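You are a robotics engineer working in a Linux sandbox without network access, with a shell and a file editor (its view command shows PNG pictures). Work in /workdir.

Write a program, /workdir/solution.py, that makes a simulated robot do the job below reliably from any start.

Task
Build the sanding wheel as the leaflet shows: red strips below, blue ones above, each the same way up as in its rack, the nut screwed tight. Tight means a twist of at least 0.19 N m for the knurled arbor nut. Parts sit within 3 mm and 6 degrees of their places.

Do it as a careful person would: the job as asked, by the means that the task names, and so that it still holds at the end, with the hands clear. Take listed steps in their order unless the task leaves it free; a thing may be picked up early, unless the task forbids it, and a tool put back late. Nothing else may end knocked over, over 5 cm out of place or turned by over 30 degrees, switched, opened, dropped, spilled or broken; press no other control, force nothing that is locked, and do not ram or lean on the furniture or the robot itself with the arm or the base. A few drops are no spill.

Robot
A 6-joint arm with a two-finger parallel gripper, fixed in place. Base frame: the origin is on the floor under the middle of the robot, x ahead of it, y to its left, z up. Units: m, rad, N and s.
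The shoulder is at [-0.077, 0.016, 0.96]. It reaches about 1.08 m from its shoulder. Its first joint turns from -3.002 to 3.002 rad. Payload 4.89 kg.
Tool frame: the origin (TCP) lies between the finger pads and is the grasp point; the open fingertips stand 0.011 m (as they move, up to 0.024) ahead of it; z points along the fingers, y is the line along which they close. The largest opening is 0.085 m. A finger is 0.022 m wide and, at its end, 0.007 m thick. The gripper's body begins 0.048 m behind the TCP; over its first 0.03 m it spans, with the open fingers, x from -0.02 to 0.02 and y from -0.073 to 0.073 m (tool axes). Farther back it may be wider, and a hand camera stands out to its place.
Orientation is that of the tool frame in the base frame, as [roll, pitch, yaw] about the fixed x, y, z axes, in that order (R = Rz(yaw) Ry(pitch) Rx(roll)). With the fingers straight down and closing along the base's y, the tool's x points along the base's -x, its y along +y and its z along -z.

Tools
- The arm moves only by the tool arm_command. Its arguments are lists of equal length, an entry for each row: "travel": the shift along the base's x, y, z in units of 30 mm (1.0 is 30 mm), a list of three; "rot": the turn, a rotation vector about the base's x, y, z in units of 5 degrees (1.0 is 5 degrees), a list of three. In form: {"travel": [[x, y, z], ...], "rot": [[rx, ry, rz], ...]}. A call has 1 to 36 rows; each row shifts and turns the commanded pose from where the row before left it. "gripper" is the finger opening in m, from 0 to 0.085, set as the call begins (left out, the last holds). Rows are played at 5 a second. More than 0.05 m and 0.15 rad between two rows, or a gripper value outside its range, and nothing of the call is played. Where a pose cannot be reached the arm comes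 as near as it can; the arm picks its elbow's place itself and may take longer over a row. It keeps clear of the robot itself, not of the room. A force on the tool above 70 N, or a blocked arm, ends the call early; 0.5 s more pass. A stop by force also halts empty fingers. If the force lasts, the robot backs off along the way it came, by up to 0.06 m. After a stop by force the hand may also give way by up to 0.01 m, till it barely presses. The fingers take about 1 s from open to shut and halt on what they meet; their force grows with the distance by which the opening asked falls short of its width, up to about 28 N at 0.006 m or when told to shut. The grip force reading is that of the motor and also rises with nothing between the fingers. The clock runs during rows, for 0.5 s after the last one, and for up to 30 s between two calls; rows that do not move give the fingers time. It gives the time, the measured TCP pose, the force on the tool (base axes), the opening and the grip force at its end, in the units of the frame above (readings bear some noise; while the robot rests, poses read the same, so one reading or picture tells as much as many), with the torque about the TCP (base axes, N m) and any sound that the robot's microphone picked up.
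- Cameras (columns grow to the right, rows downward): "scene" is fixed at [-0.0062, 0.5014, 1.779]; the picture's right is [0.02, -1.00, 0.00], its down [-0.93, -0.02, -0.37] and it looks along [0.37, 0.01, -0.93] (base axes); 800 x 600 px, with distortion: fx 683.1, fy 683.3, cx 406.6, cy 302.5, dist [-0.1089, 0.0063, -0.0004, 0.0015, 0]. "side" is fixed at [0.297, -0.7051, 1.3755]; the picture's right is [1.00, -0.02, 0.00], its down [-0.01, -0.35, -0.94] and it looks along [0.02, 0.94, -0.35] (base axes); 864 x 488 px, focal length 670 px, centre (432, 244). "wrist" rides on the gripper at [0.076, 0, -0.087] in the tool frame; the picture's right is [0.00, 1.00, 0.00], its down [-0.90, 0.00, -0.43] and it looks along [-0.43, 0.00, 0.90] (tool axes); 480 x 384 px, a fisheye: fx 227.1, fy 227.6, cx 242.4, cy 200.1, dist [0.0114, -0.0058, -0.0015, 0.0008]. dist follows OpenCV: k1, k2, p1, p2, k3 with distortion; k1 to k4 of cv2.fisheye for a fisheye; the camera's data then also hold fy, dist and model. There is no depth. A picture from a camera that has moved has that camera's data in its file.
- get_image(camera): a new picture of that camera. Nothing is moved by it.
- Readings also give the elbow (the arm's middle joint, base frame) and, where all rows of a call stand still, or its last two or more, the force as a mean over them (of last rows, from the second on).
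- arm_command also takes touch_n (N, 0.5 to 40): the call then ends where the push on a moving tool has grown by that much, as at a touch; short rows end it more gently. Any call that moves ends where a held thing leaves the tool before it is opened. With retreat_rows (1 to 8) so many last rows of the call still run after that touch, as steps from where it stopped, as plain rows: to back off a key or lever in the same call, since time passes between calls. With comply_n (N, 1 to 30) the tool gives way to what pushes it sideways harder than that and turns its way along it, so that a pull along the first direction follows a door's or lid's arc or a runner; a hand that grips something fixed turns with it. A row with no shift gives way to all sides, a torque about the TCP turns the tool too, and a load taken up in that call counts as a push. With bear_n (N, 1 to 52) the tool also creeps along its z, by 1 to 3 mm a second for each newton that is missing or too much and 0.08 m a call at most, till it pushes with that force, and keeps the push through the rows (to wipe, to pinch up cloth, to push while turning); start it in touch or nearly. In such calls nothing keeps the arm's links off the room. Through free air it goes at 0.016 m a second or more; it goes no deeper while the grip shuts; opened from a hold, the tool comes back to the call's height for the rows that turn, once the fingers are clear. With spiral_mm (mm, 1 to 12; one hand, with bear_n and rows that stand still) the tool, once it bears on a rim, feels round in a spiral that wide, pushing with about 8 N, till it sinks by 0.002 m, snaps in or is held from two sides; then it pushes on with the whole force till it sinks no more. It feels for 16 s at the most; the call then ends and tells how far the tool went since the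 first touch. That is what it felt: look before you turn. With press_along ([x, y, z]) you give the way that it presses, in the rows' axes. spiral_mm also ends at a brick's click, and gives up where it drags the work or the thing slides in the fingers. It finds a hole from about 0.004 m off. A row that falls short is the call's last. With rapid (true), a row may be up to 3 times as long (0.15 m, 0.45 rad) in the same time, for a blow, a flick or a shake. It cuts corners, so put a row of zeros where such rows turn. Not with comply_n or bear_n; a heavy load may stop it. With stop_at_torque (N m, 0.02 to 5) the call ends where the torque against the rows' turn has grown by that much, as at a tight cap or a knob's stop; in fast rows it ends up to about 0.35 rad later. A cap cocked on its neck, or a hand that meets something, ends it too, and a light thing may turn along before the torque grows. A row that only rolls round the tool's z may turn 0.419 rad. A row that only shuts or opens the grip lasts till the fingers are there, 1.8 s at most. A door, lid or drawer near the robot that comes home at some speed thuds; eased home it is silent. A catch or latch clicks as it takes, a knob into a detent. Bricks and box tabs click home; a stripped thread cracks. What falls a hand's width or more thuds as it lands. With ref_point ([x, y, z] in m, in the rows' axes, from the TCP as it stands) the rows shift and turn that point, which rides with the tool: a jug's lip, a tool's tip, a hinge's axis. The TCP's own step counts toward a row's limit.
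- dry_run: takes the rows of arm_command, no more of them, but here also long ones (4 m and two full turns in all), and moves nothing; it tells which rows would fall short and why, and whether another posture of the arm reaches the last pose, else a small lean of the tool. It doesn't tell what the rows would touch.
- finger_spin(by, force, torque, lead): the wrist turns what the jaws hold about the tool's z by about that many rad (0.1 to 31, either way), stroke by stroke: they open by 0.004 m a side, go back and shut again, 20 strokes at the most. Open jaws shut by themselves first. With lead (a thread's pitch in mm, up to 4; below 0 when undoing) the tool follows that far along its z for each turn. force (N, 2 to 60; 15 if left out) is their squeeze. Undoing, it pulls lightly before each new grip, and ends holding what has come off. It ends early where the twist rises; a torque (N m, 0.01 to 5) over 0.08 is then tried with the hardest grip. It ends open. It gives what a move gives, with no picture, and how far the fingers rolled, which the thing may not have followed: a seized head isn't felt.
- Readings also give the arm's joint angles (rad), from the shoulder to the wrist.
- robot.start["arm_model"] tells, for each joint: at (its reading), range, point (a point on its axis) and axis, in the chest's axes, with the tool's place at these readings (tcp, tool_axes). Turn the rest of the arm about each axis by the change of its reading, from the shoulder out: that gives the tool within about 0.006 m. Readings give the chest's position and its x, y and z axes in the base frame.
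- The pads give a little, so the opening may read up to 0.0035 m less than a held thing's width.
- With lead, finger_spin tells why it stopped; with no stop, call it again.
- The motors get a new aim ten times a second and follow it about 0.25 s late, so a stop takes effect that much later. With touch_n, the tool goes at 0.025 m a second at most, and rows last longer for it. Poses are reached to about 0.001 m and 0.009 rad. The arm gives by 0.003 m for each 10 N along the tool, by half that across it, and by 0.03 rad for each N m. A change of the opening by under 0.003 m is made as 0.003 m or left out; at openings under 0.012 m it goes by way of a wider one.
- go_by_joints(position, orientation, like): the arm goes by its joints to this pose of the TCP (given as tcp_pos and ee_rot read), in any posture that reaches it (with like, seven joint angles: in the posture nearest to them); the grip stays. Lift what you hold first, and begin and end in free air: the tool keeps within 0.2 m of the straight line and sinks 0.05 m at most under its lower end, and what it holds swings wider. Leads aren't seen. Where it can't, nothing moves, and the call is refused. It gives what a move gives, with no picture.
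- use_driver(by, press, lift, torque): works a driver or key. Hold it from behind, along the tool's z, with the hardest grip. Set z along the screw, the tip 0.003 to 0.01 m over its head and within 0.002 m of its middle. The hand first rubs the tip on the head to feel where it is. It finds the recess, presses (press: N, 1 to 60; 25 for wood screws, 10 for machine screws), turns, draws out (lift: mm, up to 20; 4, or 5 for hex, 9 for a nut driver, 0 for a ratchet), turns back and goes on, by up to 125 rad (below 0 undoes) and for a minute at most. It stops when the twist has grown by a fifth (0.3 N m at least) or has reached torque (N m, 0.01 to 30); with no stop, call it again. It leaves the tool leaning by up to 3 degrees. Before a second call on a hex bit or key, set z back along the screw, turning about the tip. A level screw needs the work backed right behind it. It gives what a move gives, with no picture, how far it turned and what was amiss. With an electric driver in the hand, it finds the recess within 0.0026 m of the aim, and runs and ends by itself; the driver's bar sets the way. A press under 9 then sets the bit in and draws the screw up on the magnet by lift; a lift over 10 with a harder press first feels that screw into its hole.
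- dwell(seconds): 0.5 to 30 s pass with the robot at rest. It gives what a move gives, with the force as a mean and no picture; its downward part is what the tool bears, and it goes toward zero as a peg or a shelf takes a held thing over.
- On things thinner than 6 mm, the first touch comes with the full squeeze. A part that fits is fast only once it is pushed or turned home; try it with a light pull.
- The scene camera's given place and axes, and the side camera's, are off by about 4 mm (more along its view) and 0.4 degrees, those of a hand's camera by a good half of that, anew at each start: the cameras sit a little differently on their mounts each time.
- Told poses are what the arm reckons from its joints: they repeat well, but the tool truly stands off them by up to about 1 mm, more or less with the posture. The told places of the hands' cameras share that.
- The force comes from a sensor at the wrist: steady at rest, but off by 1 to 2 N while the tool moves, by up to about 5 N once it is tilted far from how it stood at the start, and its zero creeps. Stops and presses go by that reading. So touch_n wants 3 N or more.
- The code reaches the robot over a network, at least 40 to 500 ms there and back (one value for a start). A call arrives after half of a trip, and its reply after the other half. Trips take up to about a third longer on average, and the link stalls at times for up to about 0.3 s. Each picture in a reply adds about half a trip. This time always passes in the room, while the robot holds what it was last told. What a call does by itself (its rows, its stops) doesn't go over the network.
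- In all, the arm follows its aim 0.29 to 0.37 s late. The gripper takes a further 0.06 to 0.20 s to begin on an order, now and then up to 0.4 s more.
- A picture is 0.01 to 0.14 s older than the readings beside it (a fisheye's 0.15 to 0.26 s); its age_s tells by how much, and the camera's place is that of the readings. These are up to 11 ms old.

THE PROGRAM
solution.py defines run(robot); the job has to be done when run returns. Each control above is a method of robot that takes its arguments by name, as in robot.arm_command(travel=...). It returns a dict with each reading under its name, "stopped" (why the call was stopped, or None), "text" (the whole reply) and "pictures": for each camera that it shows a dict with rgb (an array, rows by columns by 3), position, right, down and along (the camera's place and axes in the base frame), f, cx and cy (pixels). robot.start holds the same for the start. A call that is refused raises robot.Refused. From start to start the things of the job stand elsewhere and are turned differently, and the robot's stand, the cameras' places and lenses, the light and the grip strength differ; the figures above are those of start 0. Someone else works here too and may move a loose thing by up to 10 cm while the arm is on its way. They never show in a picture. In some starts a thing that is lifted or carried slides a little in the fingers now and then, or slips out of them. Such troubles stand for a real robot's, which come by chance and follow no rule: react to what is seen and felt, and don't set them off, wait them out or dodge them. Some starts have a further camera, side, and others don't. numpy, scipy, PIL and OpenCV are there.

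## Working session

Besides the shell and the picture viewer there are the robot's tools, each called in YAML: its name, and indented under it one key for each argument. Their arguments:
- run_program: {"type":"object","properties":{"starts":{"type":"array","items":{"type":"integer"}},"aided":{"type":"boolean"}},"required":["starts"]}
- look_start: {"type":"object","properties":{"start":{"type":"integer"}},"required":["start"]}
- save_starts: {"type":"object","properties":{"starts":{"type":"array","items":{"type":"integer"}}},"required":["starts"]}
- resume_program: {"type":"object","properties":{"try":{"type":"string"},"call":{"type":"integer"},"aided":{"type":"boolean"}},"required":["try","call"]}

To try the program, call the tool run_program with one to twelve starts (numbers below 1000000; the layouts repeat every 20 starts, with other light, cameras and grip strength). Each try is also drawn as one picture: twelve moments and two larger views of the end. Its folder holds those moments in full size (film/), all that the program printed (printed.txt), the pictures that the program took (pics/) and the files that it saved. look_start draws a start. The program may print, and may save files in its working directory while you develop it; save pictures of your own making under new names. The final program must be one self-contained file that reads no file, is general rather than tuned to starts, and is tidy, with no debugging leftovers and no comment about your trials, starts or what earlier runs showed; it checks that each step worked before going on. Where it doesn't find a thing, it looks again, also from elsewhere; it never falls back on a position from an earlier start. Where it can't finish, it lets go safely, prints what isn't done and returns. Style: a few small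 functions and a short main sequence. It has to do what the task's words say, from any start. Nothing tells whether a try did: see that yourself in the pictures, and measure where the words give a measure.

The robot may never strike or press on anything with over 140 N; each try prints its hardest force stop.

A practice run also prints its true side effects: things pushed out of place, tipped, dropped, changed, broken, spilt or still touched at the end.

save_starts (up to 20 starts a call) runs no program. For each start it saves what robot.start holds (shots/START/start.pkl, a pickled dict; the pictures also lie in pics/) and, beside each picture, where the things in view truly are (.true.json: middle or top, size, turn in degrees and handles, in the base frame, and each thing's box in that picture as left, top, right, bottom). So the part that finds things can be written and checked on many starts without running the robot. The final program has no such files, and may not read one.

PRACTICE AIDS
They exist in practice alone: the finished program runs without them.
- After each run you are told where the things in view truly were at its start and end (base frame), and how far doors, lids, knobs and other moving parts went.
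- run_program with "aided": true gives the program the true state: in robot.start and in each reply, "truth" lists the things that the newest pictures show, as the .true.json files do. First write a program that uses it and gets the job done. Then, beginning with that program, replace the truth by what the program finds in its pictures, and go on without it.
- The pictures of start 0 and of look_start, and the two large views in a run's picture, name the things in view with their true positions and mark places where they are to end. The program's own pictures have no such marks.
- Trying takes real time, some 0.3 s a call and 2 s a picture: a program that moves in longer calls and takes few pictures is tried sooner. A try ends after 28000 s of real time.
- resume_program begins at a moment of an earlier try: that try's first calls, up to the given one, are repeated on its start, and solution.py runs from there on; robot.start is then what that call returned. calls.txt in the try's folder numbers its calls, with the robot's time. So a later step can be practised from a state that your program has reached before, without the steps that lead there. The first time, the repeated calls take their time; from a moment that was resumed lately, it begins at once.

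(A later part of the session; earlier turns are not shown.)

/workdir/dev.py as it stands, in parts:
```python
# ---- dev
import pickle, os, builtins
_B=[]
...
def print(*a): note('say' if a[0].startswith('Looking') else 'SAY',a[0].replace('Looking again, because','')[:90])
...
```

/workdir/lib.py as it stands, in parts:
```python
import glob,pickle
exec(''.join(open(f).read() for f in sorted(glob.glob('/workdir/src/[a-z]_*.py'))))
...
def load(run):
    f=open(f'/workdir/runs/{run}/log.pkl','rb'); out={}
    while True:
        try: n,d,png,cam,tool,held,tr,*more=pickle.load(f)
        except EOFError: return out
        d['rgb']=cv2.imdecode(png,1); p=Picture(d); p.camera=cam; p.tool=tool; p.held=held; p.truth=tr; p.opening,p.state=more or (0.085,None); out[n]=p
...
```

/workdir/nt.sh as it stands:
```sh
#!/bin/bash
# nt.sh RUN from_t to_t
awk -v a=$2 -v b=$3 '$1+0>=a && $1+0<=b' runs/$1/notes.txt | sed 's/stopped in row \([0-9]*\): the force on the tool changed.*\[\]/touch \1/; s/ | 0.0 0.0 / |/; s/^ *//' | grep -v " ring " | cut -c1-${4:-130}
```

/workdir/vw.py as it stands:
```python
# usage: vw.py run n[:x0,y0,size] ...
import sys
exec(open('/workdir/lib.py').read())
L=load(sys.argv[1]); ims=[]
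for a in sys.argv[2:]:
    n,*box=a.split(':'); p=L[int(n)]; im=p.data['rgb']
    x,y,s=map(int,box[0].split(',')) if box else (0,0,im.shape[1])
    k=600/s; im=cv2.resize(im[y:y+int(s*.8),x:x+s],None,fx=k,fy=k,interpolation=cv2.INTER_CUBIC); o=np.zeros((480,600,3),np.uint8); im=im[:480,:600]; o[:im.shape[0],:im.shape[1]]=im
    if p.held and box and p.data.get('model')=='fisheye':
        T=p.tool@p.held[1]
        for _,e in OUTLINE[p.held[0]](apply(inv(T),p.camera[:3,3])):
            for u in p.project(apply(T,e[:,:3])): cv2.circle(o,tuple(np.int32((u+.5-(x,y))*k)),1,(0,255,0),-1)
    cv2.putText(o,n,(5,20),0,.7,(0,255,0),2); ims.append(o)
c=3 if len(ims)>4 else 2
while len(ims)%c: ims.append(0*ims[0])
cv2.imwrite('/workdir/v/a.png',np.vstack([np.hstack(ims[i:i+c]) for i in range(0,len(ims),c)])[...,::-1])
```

run_program:
  starts: [12,16,25,26,27,28,29,33]
  aided: true

```text
start 12: the program ran to its end; ended at 1479 s after 826 calls; force stops 0; side effects: none; picture: runs/026_start12/film.png
truly, at the start (base frame, m): flange disc middle [0.115, 0.63, 0.744], turned 108.0 degrees; flange disc middle [0.294, 0.426, 0.744], turned -167.0 degrees; flange disc middle [0.473, 0.232, 0.744], turned -109.0 degrees; slotted hub middle [0.204, 0.498, 0.758], turned 77.0 degrees; long sanding strip middle [0.227, 0.721, 0.763], turned 34.0 degrees; long sanding strip middle [0.249, 0.69, 0.763], turned 34.0 degrees; long sanding strip middle [0.27, 0.658, 0.763], turned 34.0 degrees; long sanding strip middle [0.291, 0.626, 0.763], turned 34.0 degrees; long sanding strip middle [0.312, 0.595, 0.763], turned 34.0 degrees; long sanding strip middle [0.333, 0.563, 0.763], turned 34.0 degrees; slotted hub middle [0.351, 0.342, 0.758], turned 111.0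 degrees; short sanding strip middle [0.478, 0.459, 0.763], turned 45.0 degrees; short sanding strip middle [0.505, 0.433, 0.763], turned 45.0 degrees; short sanding strip middle [0.532, 0.406, 0.763], turned 45.0 degrees; short sanding strip middle [0.559, 0.379, 0.763], turned 45.0 degrees; short sanding strip middle [0.586, 0.352, 0.763], turned 45.0 degrees
truly, at the end (base frame, m): flange disc middle [0.375, 0.502, 0.902], turned 47.0 degrees; flange disc middle [0.375, 0.502, 0.814], turned 87.0 degrees; flange disc middle [0.375, 0.502, 0.858], turned -64.0 degrees; slotted hub middle [0.375, 0.502, 0.88], turned 77.0 degrees; long sanding strip middle [0.343, 0.531, 0.835], turned 137.0 degrees; long sanding strip middle [0.385, 0.544, 0.835], turned 77.0 degrees; long sanding strip middle [0.416, 0.514, 0.835], turned 17.0 degrees; long sanding strip middle [0.365, 0.46, 0.835], turned -103.0 degrees; long sanding strip middle [0.406, 0.472, 0.835], turned -43.0 degrees; long sanding strip middle [0.334, 0.489, 0.835], turned -163.0 degrees; slotted hub middle [0.375, 0.502, 0.836], turned 137.0 degrees; short sanding strip middle [0.348, 0.527, 0.879], turned 136.0 degrees; short sanding strip middle [0.34, 0.492, 0.879], turned -163.0 degrees; short sanding strip middle [0.382, 0.537, 0.879], turned 77.0 degrees; short sanding strip middle [0.367, 0.467, 0.879], turned -103.0 degrees; short sanding strip middle [0.409, 0.513, 0.879], turned 17.0 degrees
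 1473 p182 SAY The wheel is built and the nut is tight.

start 16: the program ran to its end; ended at 1422 s after 1011 calls; force stops 0; side effects: none; picture: runs/026_start16/film.png
truly, at the start (base frame, m): flange disc middle [0.232, 0.803, 0.744], turned 159.0 degrees; flange disc middle [0.287, 0.632, 0.744], turned -135.0 degrees; flange disc middle [0.487, 0.496, 0.744], turned -105.0 degrees; slotted hub middle [0.345, 0.588, 0.758], turned -136.0 degrees; long sanding strip middle [0.334, 0.825, 0.763], turned 48.0 degrees; long sanding strip middle [0.362, 0.8, 0.763], turned 48.0 degrees; long sanding strip middle [0.39, 0.774, 0.763], turned 48.0 degrees; long sanding strip middle [0.418, 0.749, 0.763], turned 48.0 degrees; long sanding strip middle [0.447, 0.724, 0.763], turned 48.0 degrees; long sanding strip middle [0.475, 0.698, 0.763], turned 48.0 degrees; slotted hub middle [0.57, 0.44, 0.758], turned 63.0 degrees; short sanding strip middle [0.572, 0.591, 0.763], turned 42.0 degrees; short sanding strip middle [0.598, 0.563, 0.763], turned 42.0 degrees; short sanding strip middle [0.623, 0.535, 0.763], turned 42.0 degrees; short sanding strip middle [0.649, 0.507, 0.763], turned 42.0 degrees; short sanding strip middle [0.674, 0.478, 0.763], turned 42.0 degrees
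truly, at the end (base frame, m): flange disc middle [0.481, 0.608, 0.902], turned -126.0 degrees; flange disc middle [0.481, 0.608, 0.858], turned 179.0 degrees; flange disc middle [0.482, 0.608, 0.814], turned -77.0 degrees; slotted hub middle [0.481, 0.608, 0.836], turned -170.0 degrees; long sanding strip middle [0.453, 0.641, 0.835], turned 130.0 degrees; long sanding strip middle [0.496, 0.648, 0.835], turned 69.0 degrees; long sanding strip middle [0.438, 0.602, 0.835], turned -172.0 degrees; long sanding strip middle [0.465, 0.568, 0.835], turned -111.0 degrees; long sanding strip middle [0.523, 0.615, 0.835], turned 9.0 degrees; long sanding strip middle [0.508, 0.575, 0.835], turned -51.0 degrees; slotted hub middle [0.481, 0.608, 0.88], turned 135.0 degrees; short sanding strip middle [0.49, 0.643, 0.879], turned 76.0 degrees; short sanding strip middle [0.455, 0.633, 0.879], turned 135.0 degrees; short sanding strip middle [0.446, 0.599, 0.879], turned -166.0 degrees; short sanding strip middle [0.471, 0.573, 0.879], turned -105.0 degrees; short sanding strip middle [0.515, 0.618, 0.879], turned 16.0 degrees
solution.py:437: UserWarning: Gimbal lock detected. Setting third angle to zero since it is not possible to uniquely determine all angles.
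  note("fits", T, [round(1e3 * f[0]) for f in fits])  #dbg
solution.py:447: UserWarning: Gimbal lock detected. Setting third angle to zero since it is not possible to uniquely determine all angles.
  note("lies", kind, share, T)  #dbg
solution.py:1076: UserWarning: Gimbal lock detected. Setting third angle to zero since it is not possible to uniquely determine all angles.
  note("take", kind, inv(bench.arbor) @ thing.pose, inv(bench.arbor) @ grasp, rating(grasp, hand_round(kind, inv(grasp) @ thing.pose), bench.solids(thing)))  #dbg
solution.py:1135: UserWarning: Gimbal lock detected. Setting third angle to zero since it is not possible to uniquely determine all angles.
  note("put", kind, inv(bench.arbor) @ place.pose)  #dbg
 1416 p162 SAY The wheel is built and the nut is tight.

start 25: the program ran to its end; ended at 1632 s after 1310 calls; force stops 0; side effects: none; picture: runs/026_start25/film.png
truly, at the start (base frame, m): flange disc middle [0.226, 0.34, 0.744], turned 146.0 degrees; flange disc middle [0.327, 0.376, 0.744], turned -56.0 degrees; flange disc middle [0.396, 0.325, 0.744], turned 134.0 degrees; slotted hub middle [0.375, 0.229, 0.758], turned 99.0 degrees; long sanding strip middle [0.263, 0.587, 0.763], turned 48.0 degrees; long sanding strip middle [0.291, 0.561, 0.763], turned 48.0 degrees; long sanding strip middle [0.319, 0.536, 0.763], turned 48.0 degrees; long sanding strip middle [0.348, 0.511, 0.763], turned 48.0 degrees; long sanding strip middle [0.376, 0.485, 0.763], turned 48.0 degrees; long sanding strip middle [0.404, 0.46, 0.763], turned 48.0 degrees; slotted hub middle [0.462, 0.191, 0.758], turned 141.0 degrees; short sanding strip middle [0.536, 0.31, 0.763], turned 33.0 degrees; short sanding strip middle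 [0.557, 0.279, 0.763], turned 33.0 degrees; short sanding strip middle [0.578, 0.247, 0.763], turned 33.0 degrees; short sanding strip middle [0.599, 0.215, 0.763], turned 33.0 degrees; short sanding strip middle [0.62, 0.183, 0.763], turned 33.0 degrees
truly, at the end (base frame, m): flange disc middle [0.226, 0.34, 0.744], turned 146.0 degrees; flange disc middle [0.446, 0.361, 0.814], turned -98.0 degrees; flange disc middle [0.205, 0.339, 0.752], turned -20.0 degrees; slotted hub middle [0.446, 0.36, 0.836], turned 75.0 degrees; long sanding strip middle [0.415, 0.391, 0.835], turned 135.0 degrees; long sanding strip middle [0.457, 0.402, 0.835], turned 75.0 degrees; long sanding strip middle [0.404, 0.349, 0.835], turned -165.0 degrees; long sanding strip middle [0.435, 0.319, 0.835], turned -105.0 degrees; long sanding strip middle [0.476, 0.33, 0.835], turned -45.0 degrees; long sanding strip middle [0.487, 0.371, 0.835], turned 15.0 degrees; slotted hub middle [0.462, 0.191, 0.758], turned 142.0 degrees; short sanding strip middle [0.536, 0.31, 0.763], turned 33.0 degrees; short sanding strip middle [0.557, 0.279, 0.763], turned 33.0 degrees; short sanding strip middle [0.578, 0.247, 0.763], turned 33.0 degrees; short sanding strip middle [0.599, 0.215, 0.763], turned 33.0 degrees; short sanding strip middle [0.62, 0.183, 0.763], turned 33.0 degrees
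 1625 p309 SAY Not done, because the fingers met something beside the disc part. The nut is not tight; pa

start 26: the program ran to its end; ended at 1189 s after 761 calls; force stops 0; side effects: none; picture: runs/026_start26/film.png
truly, at the start (base frame, m): flange disc middle [0.209, 0.439, 0.744], turned 53.0 degrees; flange disc middle [0.166, 0.54, 0.744], turned -38.0 degrees; flange disc middle [0.569, 0.124, 0.744], turned 175.0 degrees; slotted hub middle [0.407, 0.351, 0.758], turned -149.0 degrees; long sanding strip middle [0.254, 0.596, 0.763], turned 53.0 degrees; long sanding strip middle [0.284, 0.573, 0.763], turned 53.0 degrees; long sanding strip middle [0.314, 0.55, 0.763], turned 53.0 degrees; long sanding strip middle [0.345, 0.527, 0.763], turned 53.0 degrees; long sanding strip middle [0.375, 0.505, 0.763], turned 53.0 degrees; long sanding strip middle [0.405, 0.482, 0.763], turned 53.0 degrees; slotted hub middle [0.305, 0.409, 0.758], turned -115.0 degrees; short sanding strip middle [0.542, 0.344, 0.763], turned 32.0 degrees; short sanding strip middle [0.562, 0.311, 0.763], turned 32.0 degrees; short sanding strip middle [0.583, 0.279, 0.763], turned 32.0 degrees; short sanding strip middle [0.603, 0.247, 0.763], turned 32.0 degrees; short sanding strip middle [0.623, 0.215, 0.763], turned 32.0 degrees
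truly, at the end (base frame, m): flange disc middle [0.311, 0.424, 0.78], turned -19.0 degrees; flange disc middle [0.166, 0.54, 0.744], turned -38.0 degrees; flange disc middle [0.569, 0.124, 0.744], turned 175.0 degrees; slotted hub middle [0.407, 0.351, 0.758], turned -149.0 degrees; long sanding strip middle [0.254, 0.596, 0.763], turned 53.0 degrees; long sanding strip middle [0.284, 0.573, 0.763], turned 53.0 degrees; long sanding strip middle [0.314, 0.55, 0.763], turned 53.0 degrees; long sanding strip middle [0.345, 0.527, 0.763], turned 53.0 degrees; long sanding strip middle [0.375, 0.505, 0.763], turned 53.0 degrees; long sanding strip middle [0.405, 0.482, 0.763], turned 53.0 degrees; slotted hub middle [0.304, 0.409, 0.758], turned -113.0 degrees; short sanding strip middle [0.542, 0.344, 0.763], turned 32.0 degrees; short sanding strip middle [0.562, 0.311, 0.763], turned 32.0 degrees; short sanding strip middle [0.583, 0.279, 0.763], turned 32.0 degrees; short sanding strip middle [0.603, 0.247, 0.763], turned 32.0 degrees; short sanding strip middle [0.623, 0.215, 0.763], turned 32.0 degrees
 1180 p189 SAY Not done, because the disc part is not where it was. The nut is not tight; parts not fitte

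start 27: the program ran to its end; ended at 2113 s after 1357 calls; force stops 0; side effects: none; picture: runs/026_start27/film.png
truly, at the start (base frame, m): flange disc middle [0.154, 0.584, 0.744], turned 46.0 degrees; flange disc middle [0.28, 0.395, 0.744], turned 39.0 degrees; flange disc middle [0.481, 0.483, 0.744], turned -118.0 degrees; slotted hub middle [0.212, 0.458, 0.758], turned 42.0 degrees; long sanding strip middle [0.251, 0.678, 0.763], turned 46.0 degrees; long sanding strip middle [0.278, 0.651, 0.763], turned 46.0 degrees; long sanding strip middle [0.306, 0.625, 0.763], turned 46.0 degrees; long sanding strip middle [0.333, 0.598, 0.763], turned 46.0 degrees; long sanding strip middle [0.36, 0.571, 0.763], turned 46.0 degrees; long sanding strip middle [0.387, 0.545, 0.763], turned 46.0 degrees; slotted hub middle [0.476, 0.232, 0.758], turned -53.0 degrees; short sanding strip middle [0.5, 0.347, 0.763], turned 54.0 degrees; short sanding strip middle [0.531, 0.325, 0.763], turned 54.0 degrees; short sanding strip middle [0.561, 0.303, 0.763], turned 54.0 degrees; short sanding strip middle [0.592, 0.281, 0.763], turned 54.0 degrees; short sanding strip middle [0.623, 0.259, 0.763], turned 54.0 degrees
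truly, at the end (base frame, m): flange disc middle [0.445, 0.431, 0.902], turned 47.0 degrees; flange disc middle [0.445, 0.432, 0.858], turned -51.0 degrees; flange disc middle [0.446, 0.432, 0.814], turned -131.0 degrees; slotted hub middle [0.445, 0.431, 0.88], turned 14.0 degrees; long sanding strip middle [0.415, 0.462, 0.835], turned 134.0 degrees; long sanding strip middle [0.457, 0.473, 0.835], turned 74.0 degrees; long sanding strip middle [0.404, 0.422, 0.835], turned -166.0 degrees; long sanding strip middle [0.487, 0.441, 0.835], turned 14.0 degrees; long sanding strip middle [0.433, 0.39, 0.835], turned -106.0 degrees; long sanding strip middle [0.475, 0.4, 0.835], turned -46.0 degrees; slotted hub middle [0.445, 0.431, 0.836], turned 74.0 degrees; short sanding strip middle [0.42, 0.457, 0.879], turned 134.0 degrees; short sanding strip middle [0.47, 0.405, 0.879], turned -46.0 degrees; short sanding strip middle [0.455, 0.466, 0.879], turned 74.0 degrees; short sanding strip middle [0.41, 0.422, 0.879], turned -166.0 degrees; short sanding strip middle [0.48, 0.44, 0.879], turned 14.0 degrees
 2107 p290 SAY Not done, because the nut is not on the stud. The nut is not tight; parts not fitted: nut.

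start 28: the program ran to its end; ended at 1273 s after 647 calls; force stops 0; side effects: none; picture: runs/026_start28/film.png
truly, at the start (base frame, m): flange disc middle [0.314, 0.719, 0.744], turned 145.0 degrees; flange disc middle [0.493, 0.429, 0.744], turned 119.0 degrees; flange disc middle [0.601, 0.293, 0.744], turned 3.0 degrees; slotted hub middle [0.263, 0.636, 0.758], turned -96.0 degrees; long sanding strip middle [0.341, 0.811, 0.763], turned 46.0 degrees; long sanding strip middle [0.368, 0.784, 0.763], turned 46.0 degrees; long sanding strip middle [0.395, 0.758, 0.763], turned 46.0 degrees; long sanding strip middle [0.422, 0.731, 0.763], turned 46.0 degrees; long sanding strip middle [0.45, 0.705, 0.763], turned 46.0 degrees; long sanding strip middle [0.477, 0.679, 0.763], turned 46.0 degrees; slotted hub middle [0.39, 0.531, 0.758], turned 3.0 degrees; short sanding strip middle [0.569, 0.497, 0.763], turned 47.0 degrees; short sanding strip middle [0.596, 0.471, 0.763], turned 47.0 degrees; short sanding strip middle [0.624, 0.445, 0.763], turned 47.0 degrees; short sanding strip middle [0.652, 0.418, 0.763], turned 47.0 degrees; short sanding strip middle [0.679, 0.392, 0.763], turned 47.0 degrees
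truly, at the end (base frame, m): flange disc middle [0.516, 0.573, 0.858], turned 145.0 degrees; flange disc middle [0.517, 0.572, 0.814], turned 164.0 degrees; flange disc middle [0.516, 0.572, 0.902], turned -27.0 degrees; slotted hub middle [0.516, 0.573, 0.88], turned -166.0 degrees; long sanding strip middle [0.485, 0.602, 0.835], turned 137.0 degrees; long sanding strip middle [0.526, 0.614, 0.835], turned 77.0 degrees; long sanding strip middle [0.455, 0.613, 0.748], turned -21.0 degrees; long sanding strip middle [0.558, 0.585, 0.835], turned 17.0 degrees; long sanding strip middle [0.507, 0.531, 0.835], turned -103.0 degrees; long sanding strip middle [0.547, 0.543, 0.835], turned -43.0 degrees; slotted hub middle [0.516, 0.573, 0.836], turned -43.0 degrees; short sanding strip middle [0.491, 0.599, 0.879], turned 134.0 degrees; short sanding strip middle [0.526, 0.608, 0.879], turned 74.0 degrees; short sanding strip middle [0.481, 0.565, 0.879], turned -166.0 degrees; short sanding strip middle [0.551, 0.581, 0.879], turned 14.0 degrees; short sanding strip middle [0.507, 0.538, 0.879], turned -103.0 degrees
 1266 p128 SAY The wheel is built and the nut is tight.

start 29: the program ran to its end; ended at 1508 s after 930 calls; force stops 0; side effects: none; picture: runs/026_start29/film.png
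truly, at the start (base frame, m): flange disc middle [0.266, 0.619, 0.744], turned 110.0 degrees; flange disc middle [0.534, 0.341, 0.744], turned -174.0 degrees; flange disc middle [0.588, 0.252, 0.744], turned 73.0 degrees; slotted hub middle [0.362, 0.545, 0.758], turned -62.0 degrees; long sanding strip middle [0.322, 0.737, 0.763], turned 51.0 degrees; long sanding strip middle [0.351, 0.713, 0.763], turned 51.0 degrees; long sanding strip middle [0.381, 0.689, 0.763], turned 51.0 degrees; long sanding strip middle [0.41, 0.665, 0.763], turned 51.0 degrees; long sanding strip middle [0.44, 0.641, 0.763], turned 51.0 degrees; long sanding strip middle [0.469, 0.617, 0.763], turned 51.0 degrees; slotted hub middle [0.246, 0.509, 0.758], turned 104.0 degrees; short sanding strip middle [0.583, 0.439, 0.763], turned 41.0 degrees; short sanding strip middle [0.608, 0.41, 0.763], turned 41.0 degrees; short sanding strip middle [0.633, 0.381, 0.763], turned 41.0 degrees; short sanding strip middle [0.658, 0.352, 0.763], turned 41.0 degrees; short sanding strip middle [0.682, 0.324, 0.763], turned 41.0 degrees
truly, at the end (base frame, m): flange disc middle [0.517, 0.502, 0.902], turned 124.0 degrees; flange disc middle [0.517, 0.502, 0.814], turned -163.0 degrees; flange disc middle [0.516, 0.502, 0.858], turned 161.0 degrees; slotted hub middle [0.517, 0.502, 0.836], turned -105.0 degrees; long sanding strip middle [0.486, 0.533, 0.835], turned 135.0 degrees; long sanding strip middle [0.528, 0.543, 0.835], turned 75.0 degrees; long sanding strip middle [0.475, 0.492, 0.835], turned -165.0 degrees; long sanding strip middle [0.558, 0.513, 0.835], turned 15.0 degrees; long sanding strip middle [0.505, 0.461, 0.835], turned -105.0 degrees; long sanding strip middle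 [0.546, 0.471, 0.835], turned -45.0 degrees; slotted hub middle [0.516, 0.502, 0.88], turned 75.0 degrees; short sanding strip middle [0.49, 0.528, 0.879], turned 135.0 degrees; short sanding strip middle [0.481, 0.493, 0.879], turned -165.0 degrees; short sanding strip middle [0.525, 0.537, 0.879], turned 75.0 degrees; short sanding strip middle [0.551, 0.511, 0.879], turned 15.0 degrees; short sanding strip middle [0.507, 0.468, 0.879], turned -105.0 degrees
 1502 p195 SAY The wheel is built and the nut is tight.

start 33: the program ran to its end; ended at 1420 s after 733 calls; force stops 0; side effects: none; picture: runs/026_start33/film.png
truly, at the start (base frame, m): flange disc middle [0.18, 0.611, 0.744], turned 115.0 degrees; flange disc middle [0.112, 0.682, 0.744], turned 49.0 degrees; flange disc middle [0.459, 0.281, 0.744], turned -28.0 degrees; slotted hub middle [0.245, 0.535, 0.758], turned -127.0 degrees; long sanding strip middle [0.205, 0.728, 0.763], turned 45.0 degrees; long sanding strip middle [0.232, 0.702, 0.763], turned 45.0 degrees; long sanding strip middle [0.259, 0.675, 0.763], turned 45.0 degrees; long sanding strip middle [0.286, 0.648, 0.763], turned 45.0 degrees; long sanding strip middle [0.313, 0.621, 0.763], turned 45.0 degrees; long sanding strip middle [0.34, 0.594, 0.763], turned 45.0 degrees; slotted hub middle [0.363, 0.37, 0.758], turned -133.0 degrees; short sanding strip middle [0.467, 0.467, 0.763], turned 45.0 degrees; short sanding strip middle [0.494, 0.44, 0.763], turned 45.0 degrees; short sanding strip middle [0.521, 0.413, 0.763], turned 45.0 degrees; short sanding strip middle [0.547, 0.386, 0.763], turned 45.0 degrees; short sanding strip middle [0.574, 0.359, 0.763], turned 45.0 degrees
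truly, at the end (base frame, m): flange disc middle [0.375, 0.502, 0.814], turned 108.0 degrees; flange disc middle [0.374, 0.502, 0.902], turned 140.0 degrees; flange disc middle [0.374, 0.502, 0.858], turned 5.0 degrees; slotted hub middle [0.375, 0.502, 0.836], turned -163.0 degrees; long sanding strip middle [0.344, 0.532, 0.835], turned 137.0 degrees; long sanding strip middle [0.384, 0.544, 0.835], turned 77.0 degrees; long sanding strip middle [0.334, 0.489, 0.835], turned -163.0 degrees; long sanding strip middle [0.416, 0.515, 0.835], turned 17.0 degrees; long sanding strip middle [0.365, 0.46, 0.835], turned -103.0 degrees; long sanding strip middle [0.406, 0.473, 0.835], turned -43.0 degrees; slotted hub middle [0.375, 0.502, 0.88], turned -104.0 degrees; short sanding strip middle [0.34, 0.492, 0.879], turned -164.0 degrees; short sanding strip middle [0.349, 0.527, 0.879], turned 136.0 degrees; short sanding strip middle [0.384, 0.537, 0.879], turned 76.0 degrees; short sanding strip middle [0.366, 0.467, 0.879], turned -104.0 degrees; short sanding strip middle [0.41, 0.511, 0.879], turned 16.0 degrees
 1414 p159 SAY The wheel is built and the nut is tight.
```

```bash
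cd /workdir; sed -i 's/^import pickle, os, builtins/import pickle, os, builtins, warnings; warnings.simplefilter("ignore")/' dev.py; sed -i 's/^import glob,pickle/import glob,pickle,warnings; warnings.simplefilter("ignore")/' lib.py
cat > an.sh <<'EOF'
#!/bin/bash
# an.sh RUN t0 t1 [pattern] : recovery-related notes
awk -v a=${2:-0} -v b=${3:-99999} '$1+0>=a && $1+0<=b' runs/$1/notes.txt | grep -E " (drop|say|SAY|lies|put|STEP${4:+|$4}) " | awk '$3=="STEP"{if($4==s)next; s=$4; p=$0; next} {if(p)print p; p=""; print}' | sed 's/ | -\?0.0 -\?0.0 / |/g; s/^ *//; s/\.[0-9] / /g; s/\.[0-9]\]/]/g' | cut -c1-${W:-110}
EOF
chmod +x an.sh; ./an.sh 026_start28 0 9999 "in slot" | head -40; echo; ./an.sh 026_start27 900 1500 "on arbor|spin|spiral" | tail -32
```

```text
59 p11 say  the disc part is not where it was.
120 p18 STEP 1 hub
142 p19 put blue [-140 -88 34 |90]
161 p21 drop hub [-61 -118 36 |47]
166 p21 say  the hub part was dropped.
202 p26 drop hub [-59 -119 56 | -0 0 48]
209 p26 say  the hub part was dropped.
262 p33 STEP 2 red
282 p34 put blue [75 -147 34 |75]
332 p39 in slot 0.695 [-1 1 12 |-0]
332 p39 STEP 3 red
377 p44 in slot 0.769 [0 -0 1 |-2]
377 p44 STEP 4 red
417 p49 in slot 0.841 [0 0 -0 |-2]
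417 p49 STEP 5 red
459 p54 in slot 0.714 [-0 -0 5 |-2]
459 p54 STEP 6 red
518 p59 in slot 0.822 [0 0 -0 |-1]
518 p59 STEP 7 red
559 p64 in slot 0.808 [1 -0 -1 |-0]
559 p64 STEP 8 disc
579 p66 say  there is no way to the disc part's place.
599 p66 put disc [0 -150 8 |-90]
647 p71 drop disc [-1 -63 219 | 0 0 70]
651 p71 say  the disc part was dropped.
745 p82 STEP 10 blue
788 p87 in slot 0.793 [-0 -0 1 |-1]
788 p87 STEP 11 blue
832 p93 in slot 0.814 [-1 -1 3 |2]
832 p93 STEP 12 blue
880 p100 in slot 0.751 [-1 -0 1 |1]
880 p100 STEP 13 blue
919 p105 in slot 0.795 [0 0 3 |-1]
919 p105 STEP 14 blue
964 p111 in slot 0.770 [-0 -0 3 |0]
964 p111 STEP 15 blue
1004 p116 in slot 0.748 [-0 -0 3 |1]
1041 p120 STEP 17 nut
1266 p128 SAY The wheel is built and the nut is tight.

922 p125 put red [-118 -82 34 |150]
942 p126 say  the fingers did not shut on the red part.
992 p137 lies red 0.758 [324 461 744 | 90 0 100]
992 p137 STEP 7 red
1026 p138 put red [181 -117 34 |-150]
1065 p141 spiral [-1 -0 0 | -0 1 0]
1072 p143 STEP 8 disc
1100 p147 on arbor disc 0.900 0.965 [-0 -0 -0 |0]
1100 p147 STEP 9 hub
1127 p151 on arbor hub 0.775 0.269 [0 -0 -0 |-0]
1127 p151 STEP 10 blue
1157 p154 spiral [-1 -0 -0 | 0 0 -0]
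1198 p163 STEP 12 blue
1234 p166 spiral [-2 0 -0 | -0 -0 -1]
1240 p168 STEP 13 blue
1284 p171 spiral [1 0 2 | -0 0 -0]
1291 p173 STEP 14 blue
1309 p175 say  the blue part is not in the fingers.
1359 p186 lies blue 0.794 [463 210 744 | 90 -0 -28]
1388 p187 put blue [272 -142 34 |135]
1465 p197 STEP 16 disc
1480 p199 say  the disc part is not in the fingers.
```

```bash
cd /workdir; ./nt.sh 026_start28 560 720 120 | grep -v "no way \[[-0-9.]* [-0-9.]* 360" | cut -c1-110| head -40; echo; ./nt.sh 026_start27 1500 1750 120 | grep -v "no way" | head -40; python3 - <<'EOF'
exec(open('/workdir/lib.py').read())
L=load('026_start28')
for n in L:
    t=[t for t in L[n].truth or [] if 'long' in t['name'] and t['tilt']>8]
    if t: print(n,t[0]['centre'],t[0]['tilt']); break
EOF
```

```text
569 p64 take disc [-246.7 -38.3 8.0 |-0.0] [-246.5 -33.3 23.6 | 180.0 -35.0 -91.2] 0.012
569 p65 refit disc 0.978 [-0.0 0.4 0.0 |-0.0]
577 p66 held disc 0.967 [-1.1 -0.9 -0.3 |-0.0]
579 p66 no way [-1.9 5.6 222.9 | 180.0 -35.0 -61.2]
579 p66 no way [3.9 4.5 222.9 | 180.0 -35.0 -121.2]
579 p66 no way [2.6 5.3 222.9 | 180.0 -35.0 -106.2]
579 p66 no way [-0.4 5.9 222.9 | 180.0 -35.0 -76.2]
579 p66 say  there is no way to the disc part's place.
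599 p66 put disc [0.0 -150.0 8.0 |-90.0]
601 p66   reply touch 8 F [1.0, 0.5, 0.0] w 0.055
601 p66 lower disc [-0.2 0.2 -0.2 | 0.1 -0.1 0.2]
624 p69 STEP 8 disc
632 p69 take disc [0.2 -150.5 8.0 |-0.0] [5.1 -150.1 23.6 | 180.0 -35.0 -175.2] 0.011
632 p70 refit disc 0.978 [-0.1 1.3 0.0 |-0.0]
640 p71 held disc 0.989 [-0.9 0.8 -0.2 |0.0]
647 p71 drop disc [-1.4 -63.6 219.4 | 0.3 0.0 70.6]
649 p71   reply  ['heard:thud'] F [-0.5, -0.7, 0.4] w 0.062
651 p71 say  the disc part was dropped.
670 p74 STEP 8 disc
680 p74 take disc [-13.9 -70.8 8.0 |-0.0] [-15.3 -75.5 23.6 | 180.0 -35.0 72.8] 0.004
680 p75 refit disc 0.633 [-0.9 -0.3 0.0 |-0.0]
687 p76 held disc 0.633 [0.4 -1.5 -0.1 | -0.0 0.0 -0.0]
692 p76   reply  ['heard:thud'] F [2.5, -0.6, 0.8] w 0.055
698 p77 held disc 0.678 [0.3 0.2 -1.0 |-0.0]
704 p77 lower disc [1.0 -0.6 -1.7 | 0.1 0.1 -0.1]
709 p78 on arbor disc 0.667 0.595 [0.3 0.9 0.1 |-0.0]
709 p78 STEP 9 hub
715 p78 take hub [-223.5 -134.8 36.0 |-0.0] [-224.7 -130.0 42.4 | 180.0 -35.0 -75.2] 0.012
715 p79 refit hub 0.691 [-0.9 1.4 0.0 |7.2]

1504 p202 take disc [-314.8 -99.5 8.0 |-0.0] [-311.1 -96.2 23.6 | -180.0 -35.0 -138.9] 0.011
1504 p203 refit disc 0.911 [0.9 0.5 0.0 |0.0]
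1510 p204 held disc 0.978 [-0.0 0.6 0.5 |0.0]
1517 p205 held disc 0.967 [-0.1 -0.0 0.2 | -0.0 0.0 0.0]
1521 p205   reply touch 10 F [-0.9, 1.6, 0.0] w 0.055
1521 p205 lower disc [0.0 0.2 -0.1 | 0.1 -0.2 -0.1]
1525 p206 on arbor disc 0.989 0.918 [0.2 0.0 -0.9 |0.0]
1525 p206 STEP 17 nut
1529 p206 take nut [-28.7 -120.5 18.5 |-0.0] [-28.7 -120.5 25.9 | -180.0 0.0 -118.9] 0.010
1529 p207 refit nut 0.420 [-1.8 -3.6 0.0 |0.0]
1529 p207 say  the nut part is not where it was.
1546 p210 STEP 17 nut
1552 p210 take nut [-28.8 -120.0 18.5 |-0.0] [-28.8 -120.0 25.9 | -180.0 0.0 -118.9] 0.009
1552 p211 refit nut 0.480 [-0.0 -1.5 0.0 |0.0]
1558 p212 held nut 0.540 [-0.2 0.8 -0.0 | -0.0 0.0 0.0]
1564 p213 held nut 0.580 [-0.0 -0.0 -5.3 | -0.0 0.0 -0.0]
1569 p213 lower nut [0.5 0.3 -2.9 | 0.1 -0.2 -0.1]
1572 p214 on arbor nut 0.700 0.868 [-0.0 0.4 -5.6 |0.0]
1576 p215 on arbor nut 0.673 0.846 [0.3 0.4 -6.1 |0.0]
1578 p215 spin None 18.326 [1.4 0.1 9.9 | 180.0 0.4 110.9]
1649 p216 on arbor nut 0.612 0.981 [0.4 -0.7 -6.1 |0.0]
1652 p216 spin None 15.708 [1.4 0.8 9.2 | 179.2 -0.1 110.6]
1721 p217 on arbor nut 0.260 0.807 [0.3 -0.0 0.4 |0.0]
1721 p217 say  the nut is not on the stud.
77 [0.455, 0.613, 0.748] 90
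```

```bash
cd /workdir; python3 vw.py 026_start27 207:140,120,200 217:140,100,200 214:140,100,200; cp v/a.png v/b.png; python3 vw.py 026_start28 75 76 78; python3 -c "
import cv2,numpy as np
f=lambda n:(lambda a:np.hstack([a[:480],a[480:,:600]]))(cv2.imread(n))
cv2.imwrite('/workdir/v/a.png',cv2.resize(np.vstack([f('/workdir/v/b.png'),f('/workdir/v/a.png')]),None,fx=.8,fy=.8))"
```

```text
(no output)
```

View /workdir/v/a.png

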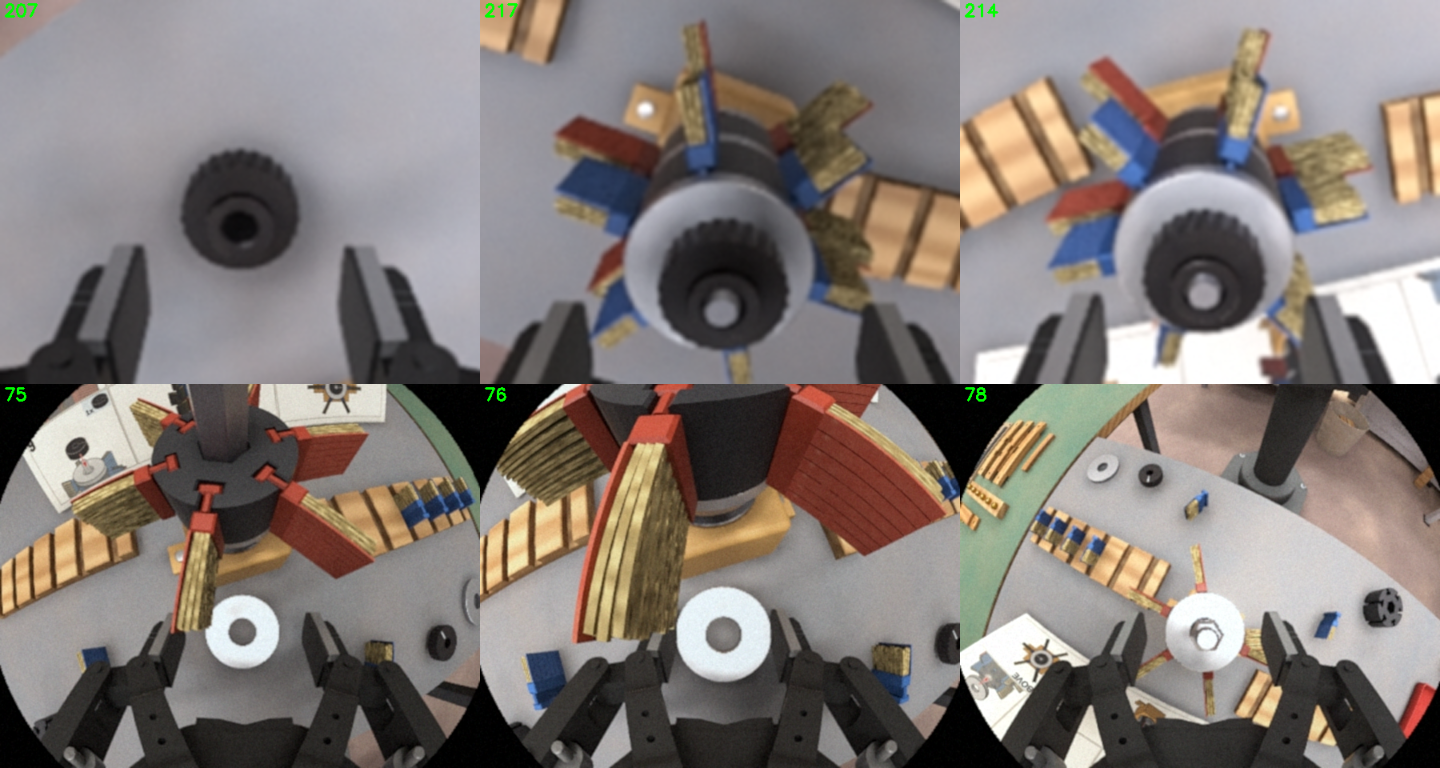

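```bash
cd /workdir; python3 - <<'EOF'
exec(open('/workdir/lib.py').read())
L=load('026_start16'); last=None
for n in L:
    t=[t for t in L[n].truth or [] if 'hub' in t['name'] and abs(t['centre'][2]-.836)<.002]
    if t and t[0]['yaw']!=last: last=t[0]['yaw']; print(n,last,end='; ')
EOF
echo; ./an.sh 026_start16 | head -48 | tr '\n' ';' | sed 's/ part / /g; s/say  the//g'; echo; echo; ./an.sh 026_start26 0 330 "refit|clue|take" | cut -c1-90|head -24; ./an.sh 026_start25 0 9999 | grep -v "met something" | tail -8
```

```text
27 -165.0; 31 -168.0; 32 -167.0; 33 -166.0; 155 -170.0; 
69 p11 drop nut [-2 -59 98 | -0 0 -0];72 p11  nut was dropped.;115 p16 drop disc [83 -76 99 | 0 0 0];119 p16  disc was dropped.;239 p34 STEP 3 red;263 p37 drop red [31 -56 156 | 0 -0 -59];266 p37  red was dropped.;330 p48 lies red 0.738 [462 545 774 |-102];354 p49 drop red [29 -55 35 | -0 0 -57];357 p49  red was dropped.;421 p60 lies red 0.791 [432 553 744 | 90 0 -105];455 p61 put red [25 -150 34 |180];498 p66 STEP 4 red;515 p67 drop blue [76 33 132 | -0 -0 86];518 p67  blue was dropped.;580 p78 lies blue 0.834 [599 613 783 | -41 90 0];608 p79 put blue [104 -93 36 | -75 90 0];634 p80 put blue [95 -127 34 |75];676 p85 STEP 5 red;694 p86 put nut [-220 -50 18 |15];798 p101 STEP 8 disc;812 p103 drop disc [-154 -119 27 | -0 -0 0];816 p103  disc was dropped.;1137 p148 STEP 17 nut;1154 p150  nut is not in the fingers.;1195 p154 put nut [-140 -50 18 |45];1416 p162 SAY The wheel is built and the nut is tight.;

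64 p10 take disc [-223 -162 8 |-0] [-226 -158 23 | 180 -35 -51] 0.012
64 p11 refit disc 0.878 [-0 1 0 |-0]
79 p12 drop disc [-123 -91 206 | 0 0 -26]
84 p12 say  the disc part was dropped.
125 p19 clue hub 0.335 [124.0, -220.0, 15]
125 p19 clue hub 0.315 [-116.0, -112.0, 15]
125 p19 clue hub 0.306 [-170.0, -214.0, 25]
125 p19 clue hub 0.275 [-74.0, -220.0, 5]
150 p23 lies hub -0.056 [389 144 775 | -38 -75 -133]
174 p27 lies hub 0.344 [308 390 771 | 80 -4 15]
198 p31 lies hub -0.111 [192 309 768 | 90 0 -24]
221 p35 lies hub -0.090 [258 247 768 | -86 7 175]
246 p39 lies hub -0.426 [489 401 776 |157]
256 p39 take disc [-128 -114 8 |-0] [-128 -109 23 | 180 -35 -87] 0.012
256 p40 refit disc 0.411 [-10 13 0 |-0]
256 p40 say  the disc part is not where it was.
299 p47 clue hub 0.410 [82.0, -220.0, 25]
299 p47 clue hub 0.348 [130.0, -220.0, 15]
299 p47 clue hub 0.320 [-116.0, -112.0, 15]
299 p47 clue hub 0.301 [-182.0, -214.0, 25]
325 p51 lies hub -0.083 [329 181 776 | -68 40 80]
1505 p282 lies disc 0.039 [114 462 791 | -42 -5 159]
1516 p285 lies disc 0.665 [138 596 769 | -76 24 50]
1522 p286 say  the disc part is not where it was.
1567 p296 lies disc 0.055 [100 494 804 | 1 -5 62]
1572 p297 lies disc 0.014 [92 474 794 | -1 3 37]
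1582 p300 lies disc 0.000 [118 464 771 | -83 18 49]
1597 p304 lies disc 0.015 [142 447 787 | 45 -40 64]
1613 p308 lies disc 0.319 [455 364 820 | -66 -69 -72]
```

```bash
cd /workdir; ./nt.sh 026_start16 1170 1210 140; python3 vw.py 026_start16 154 155
```

```text
1171 p153 STEP 17 nut
1182 p153 take nut [-83.0 -9.7 18.5 |0.0] [-89.3 -20.6 25.4 | -180.0 45.0 -120.0] 0.004
1182 p154 refit nut 0.812 [-0.0 0.7 0.0 |-0.0]
1195 p154 put nut [-140.0 -50.0 18.5 |45.0]
1197 p154   reply touch 6 F [3.8, -0.3, 3.4] w 0.035
1197 p154 lower nut [0.1 0.3 6.6 | -0.1 0.3 0.2]
1205 p154 take nut [-140.0 -50.0 18.5 |45.0] [-140.0 -50.0 25.9 | -180.0 0.0 -79.1] 0.012
1205 p155 refit nut 0.922 [-4.7 -8.8 0.0 |0.0]
```

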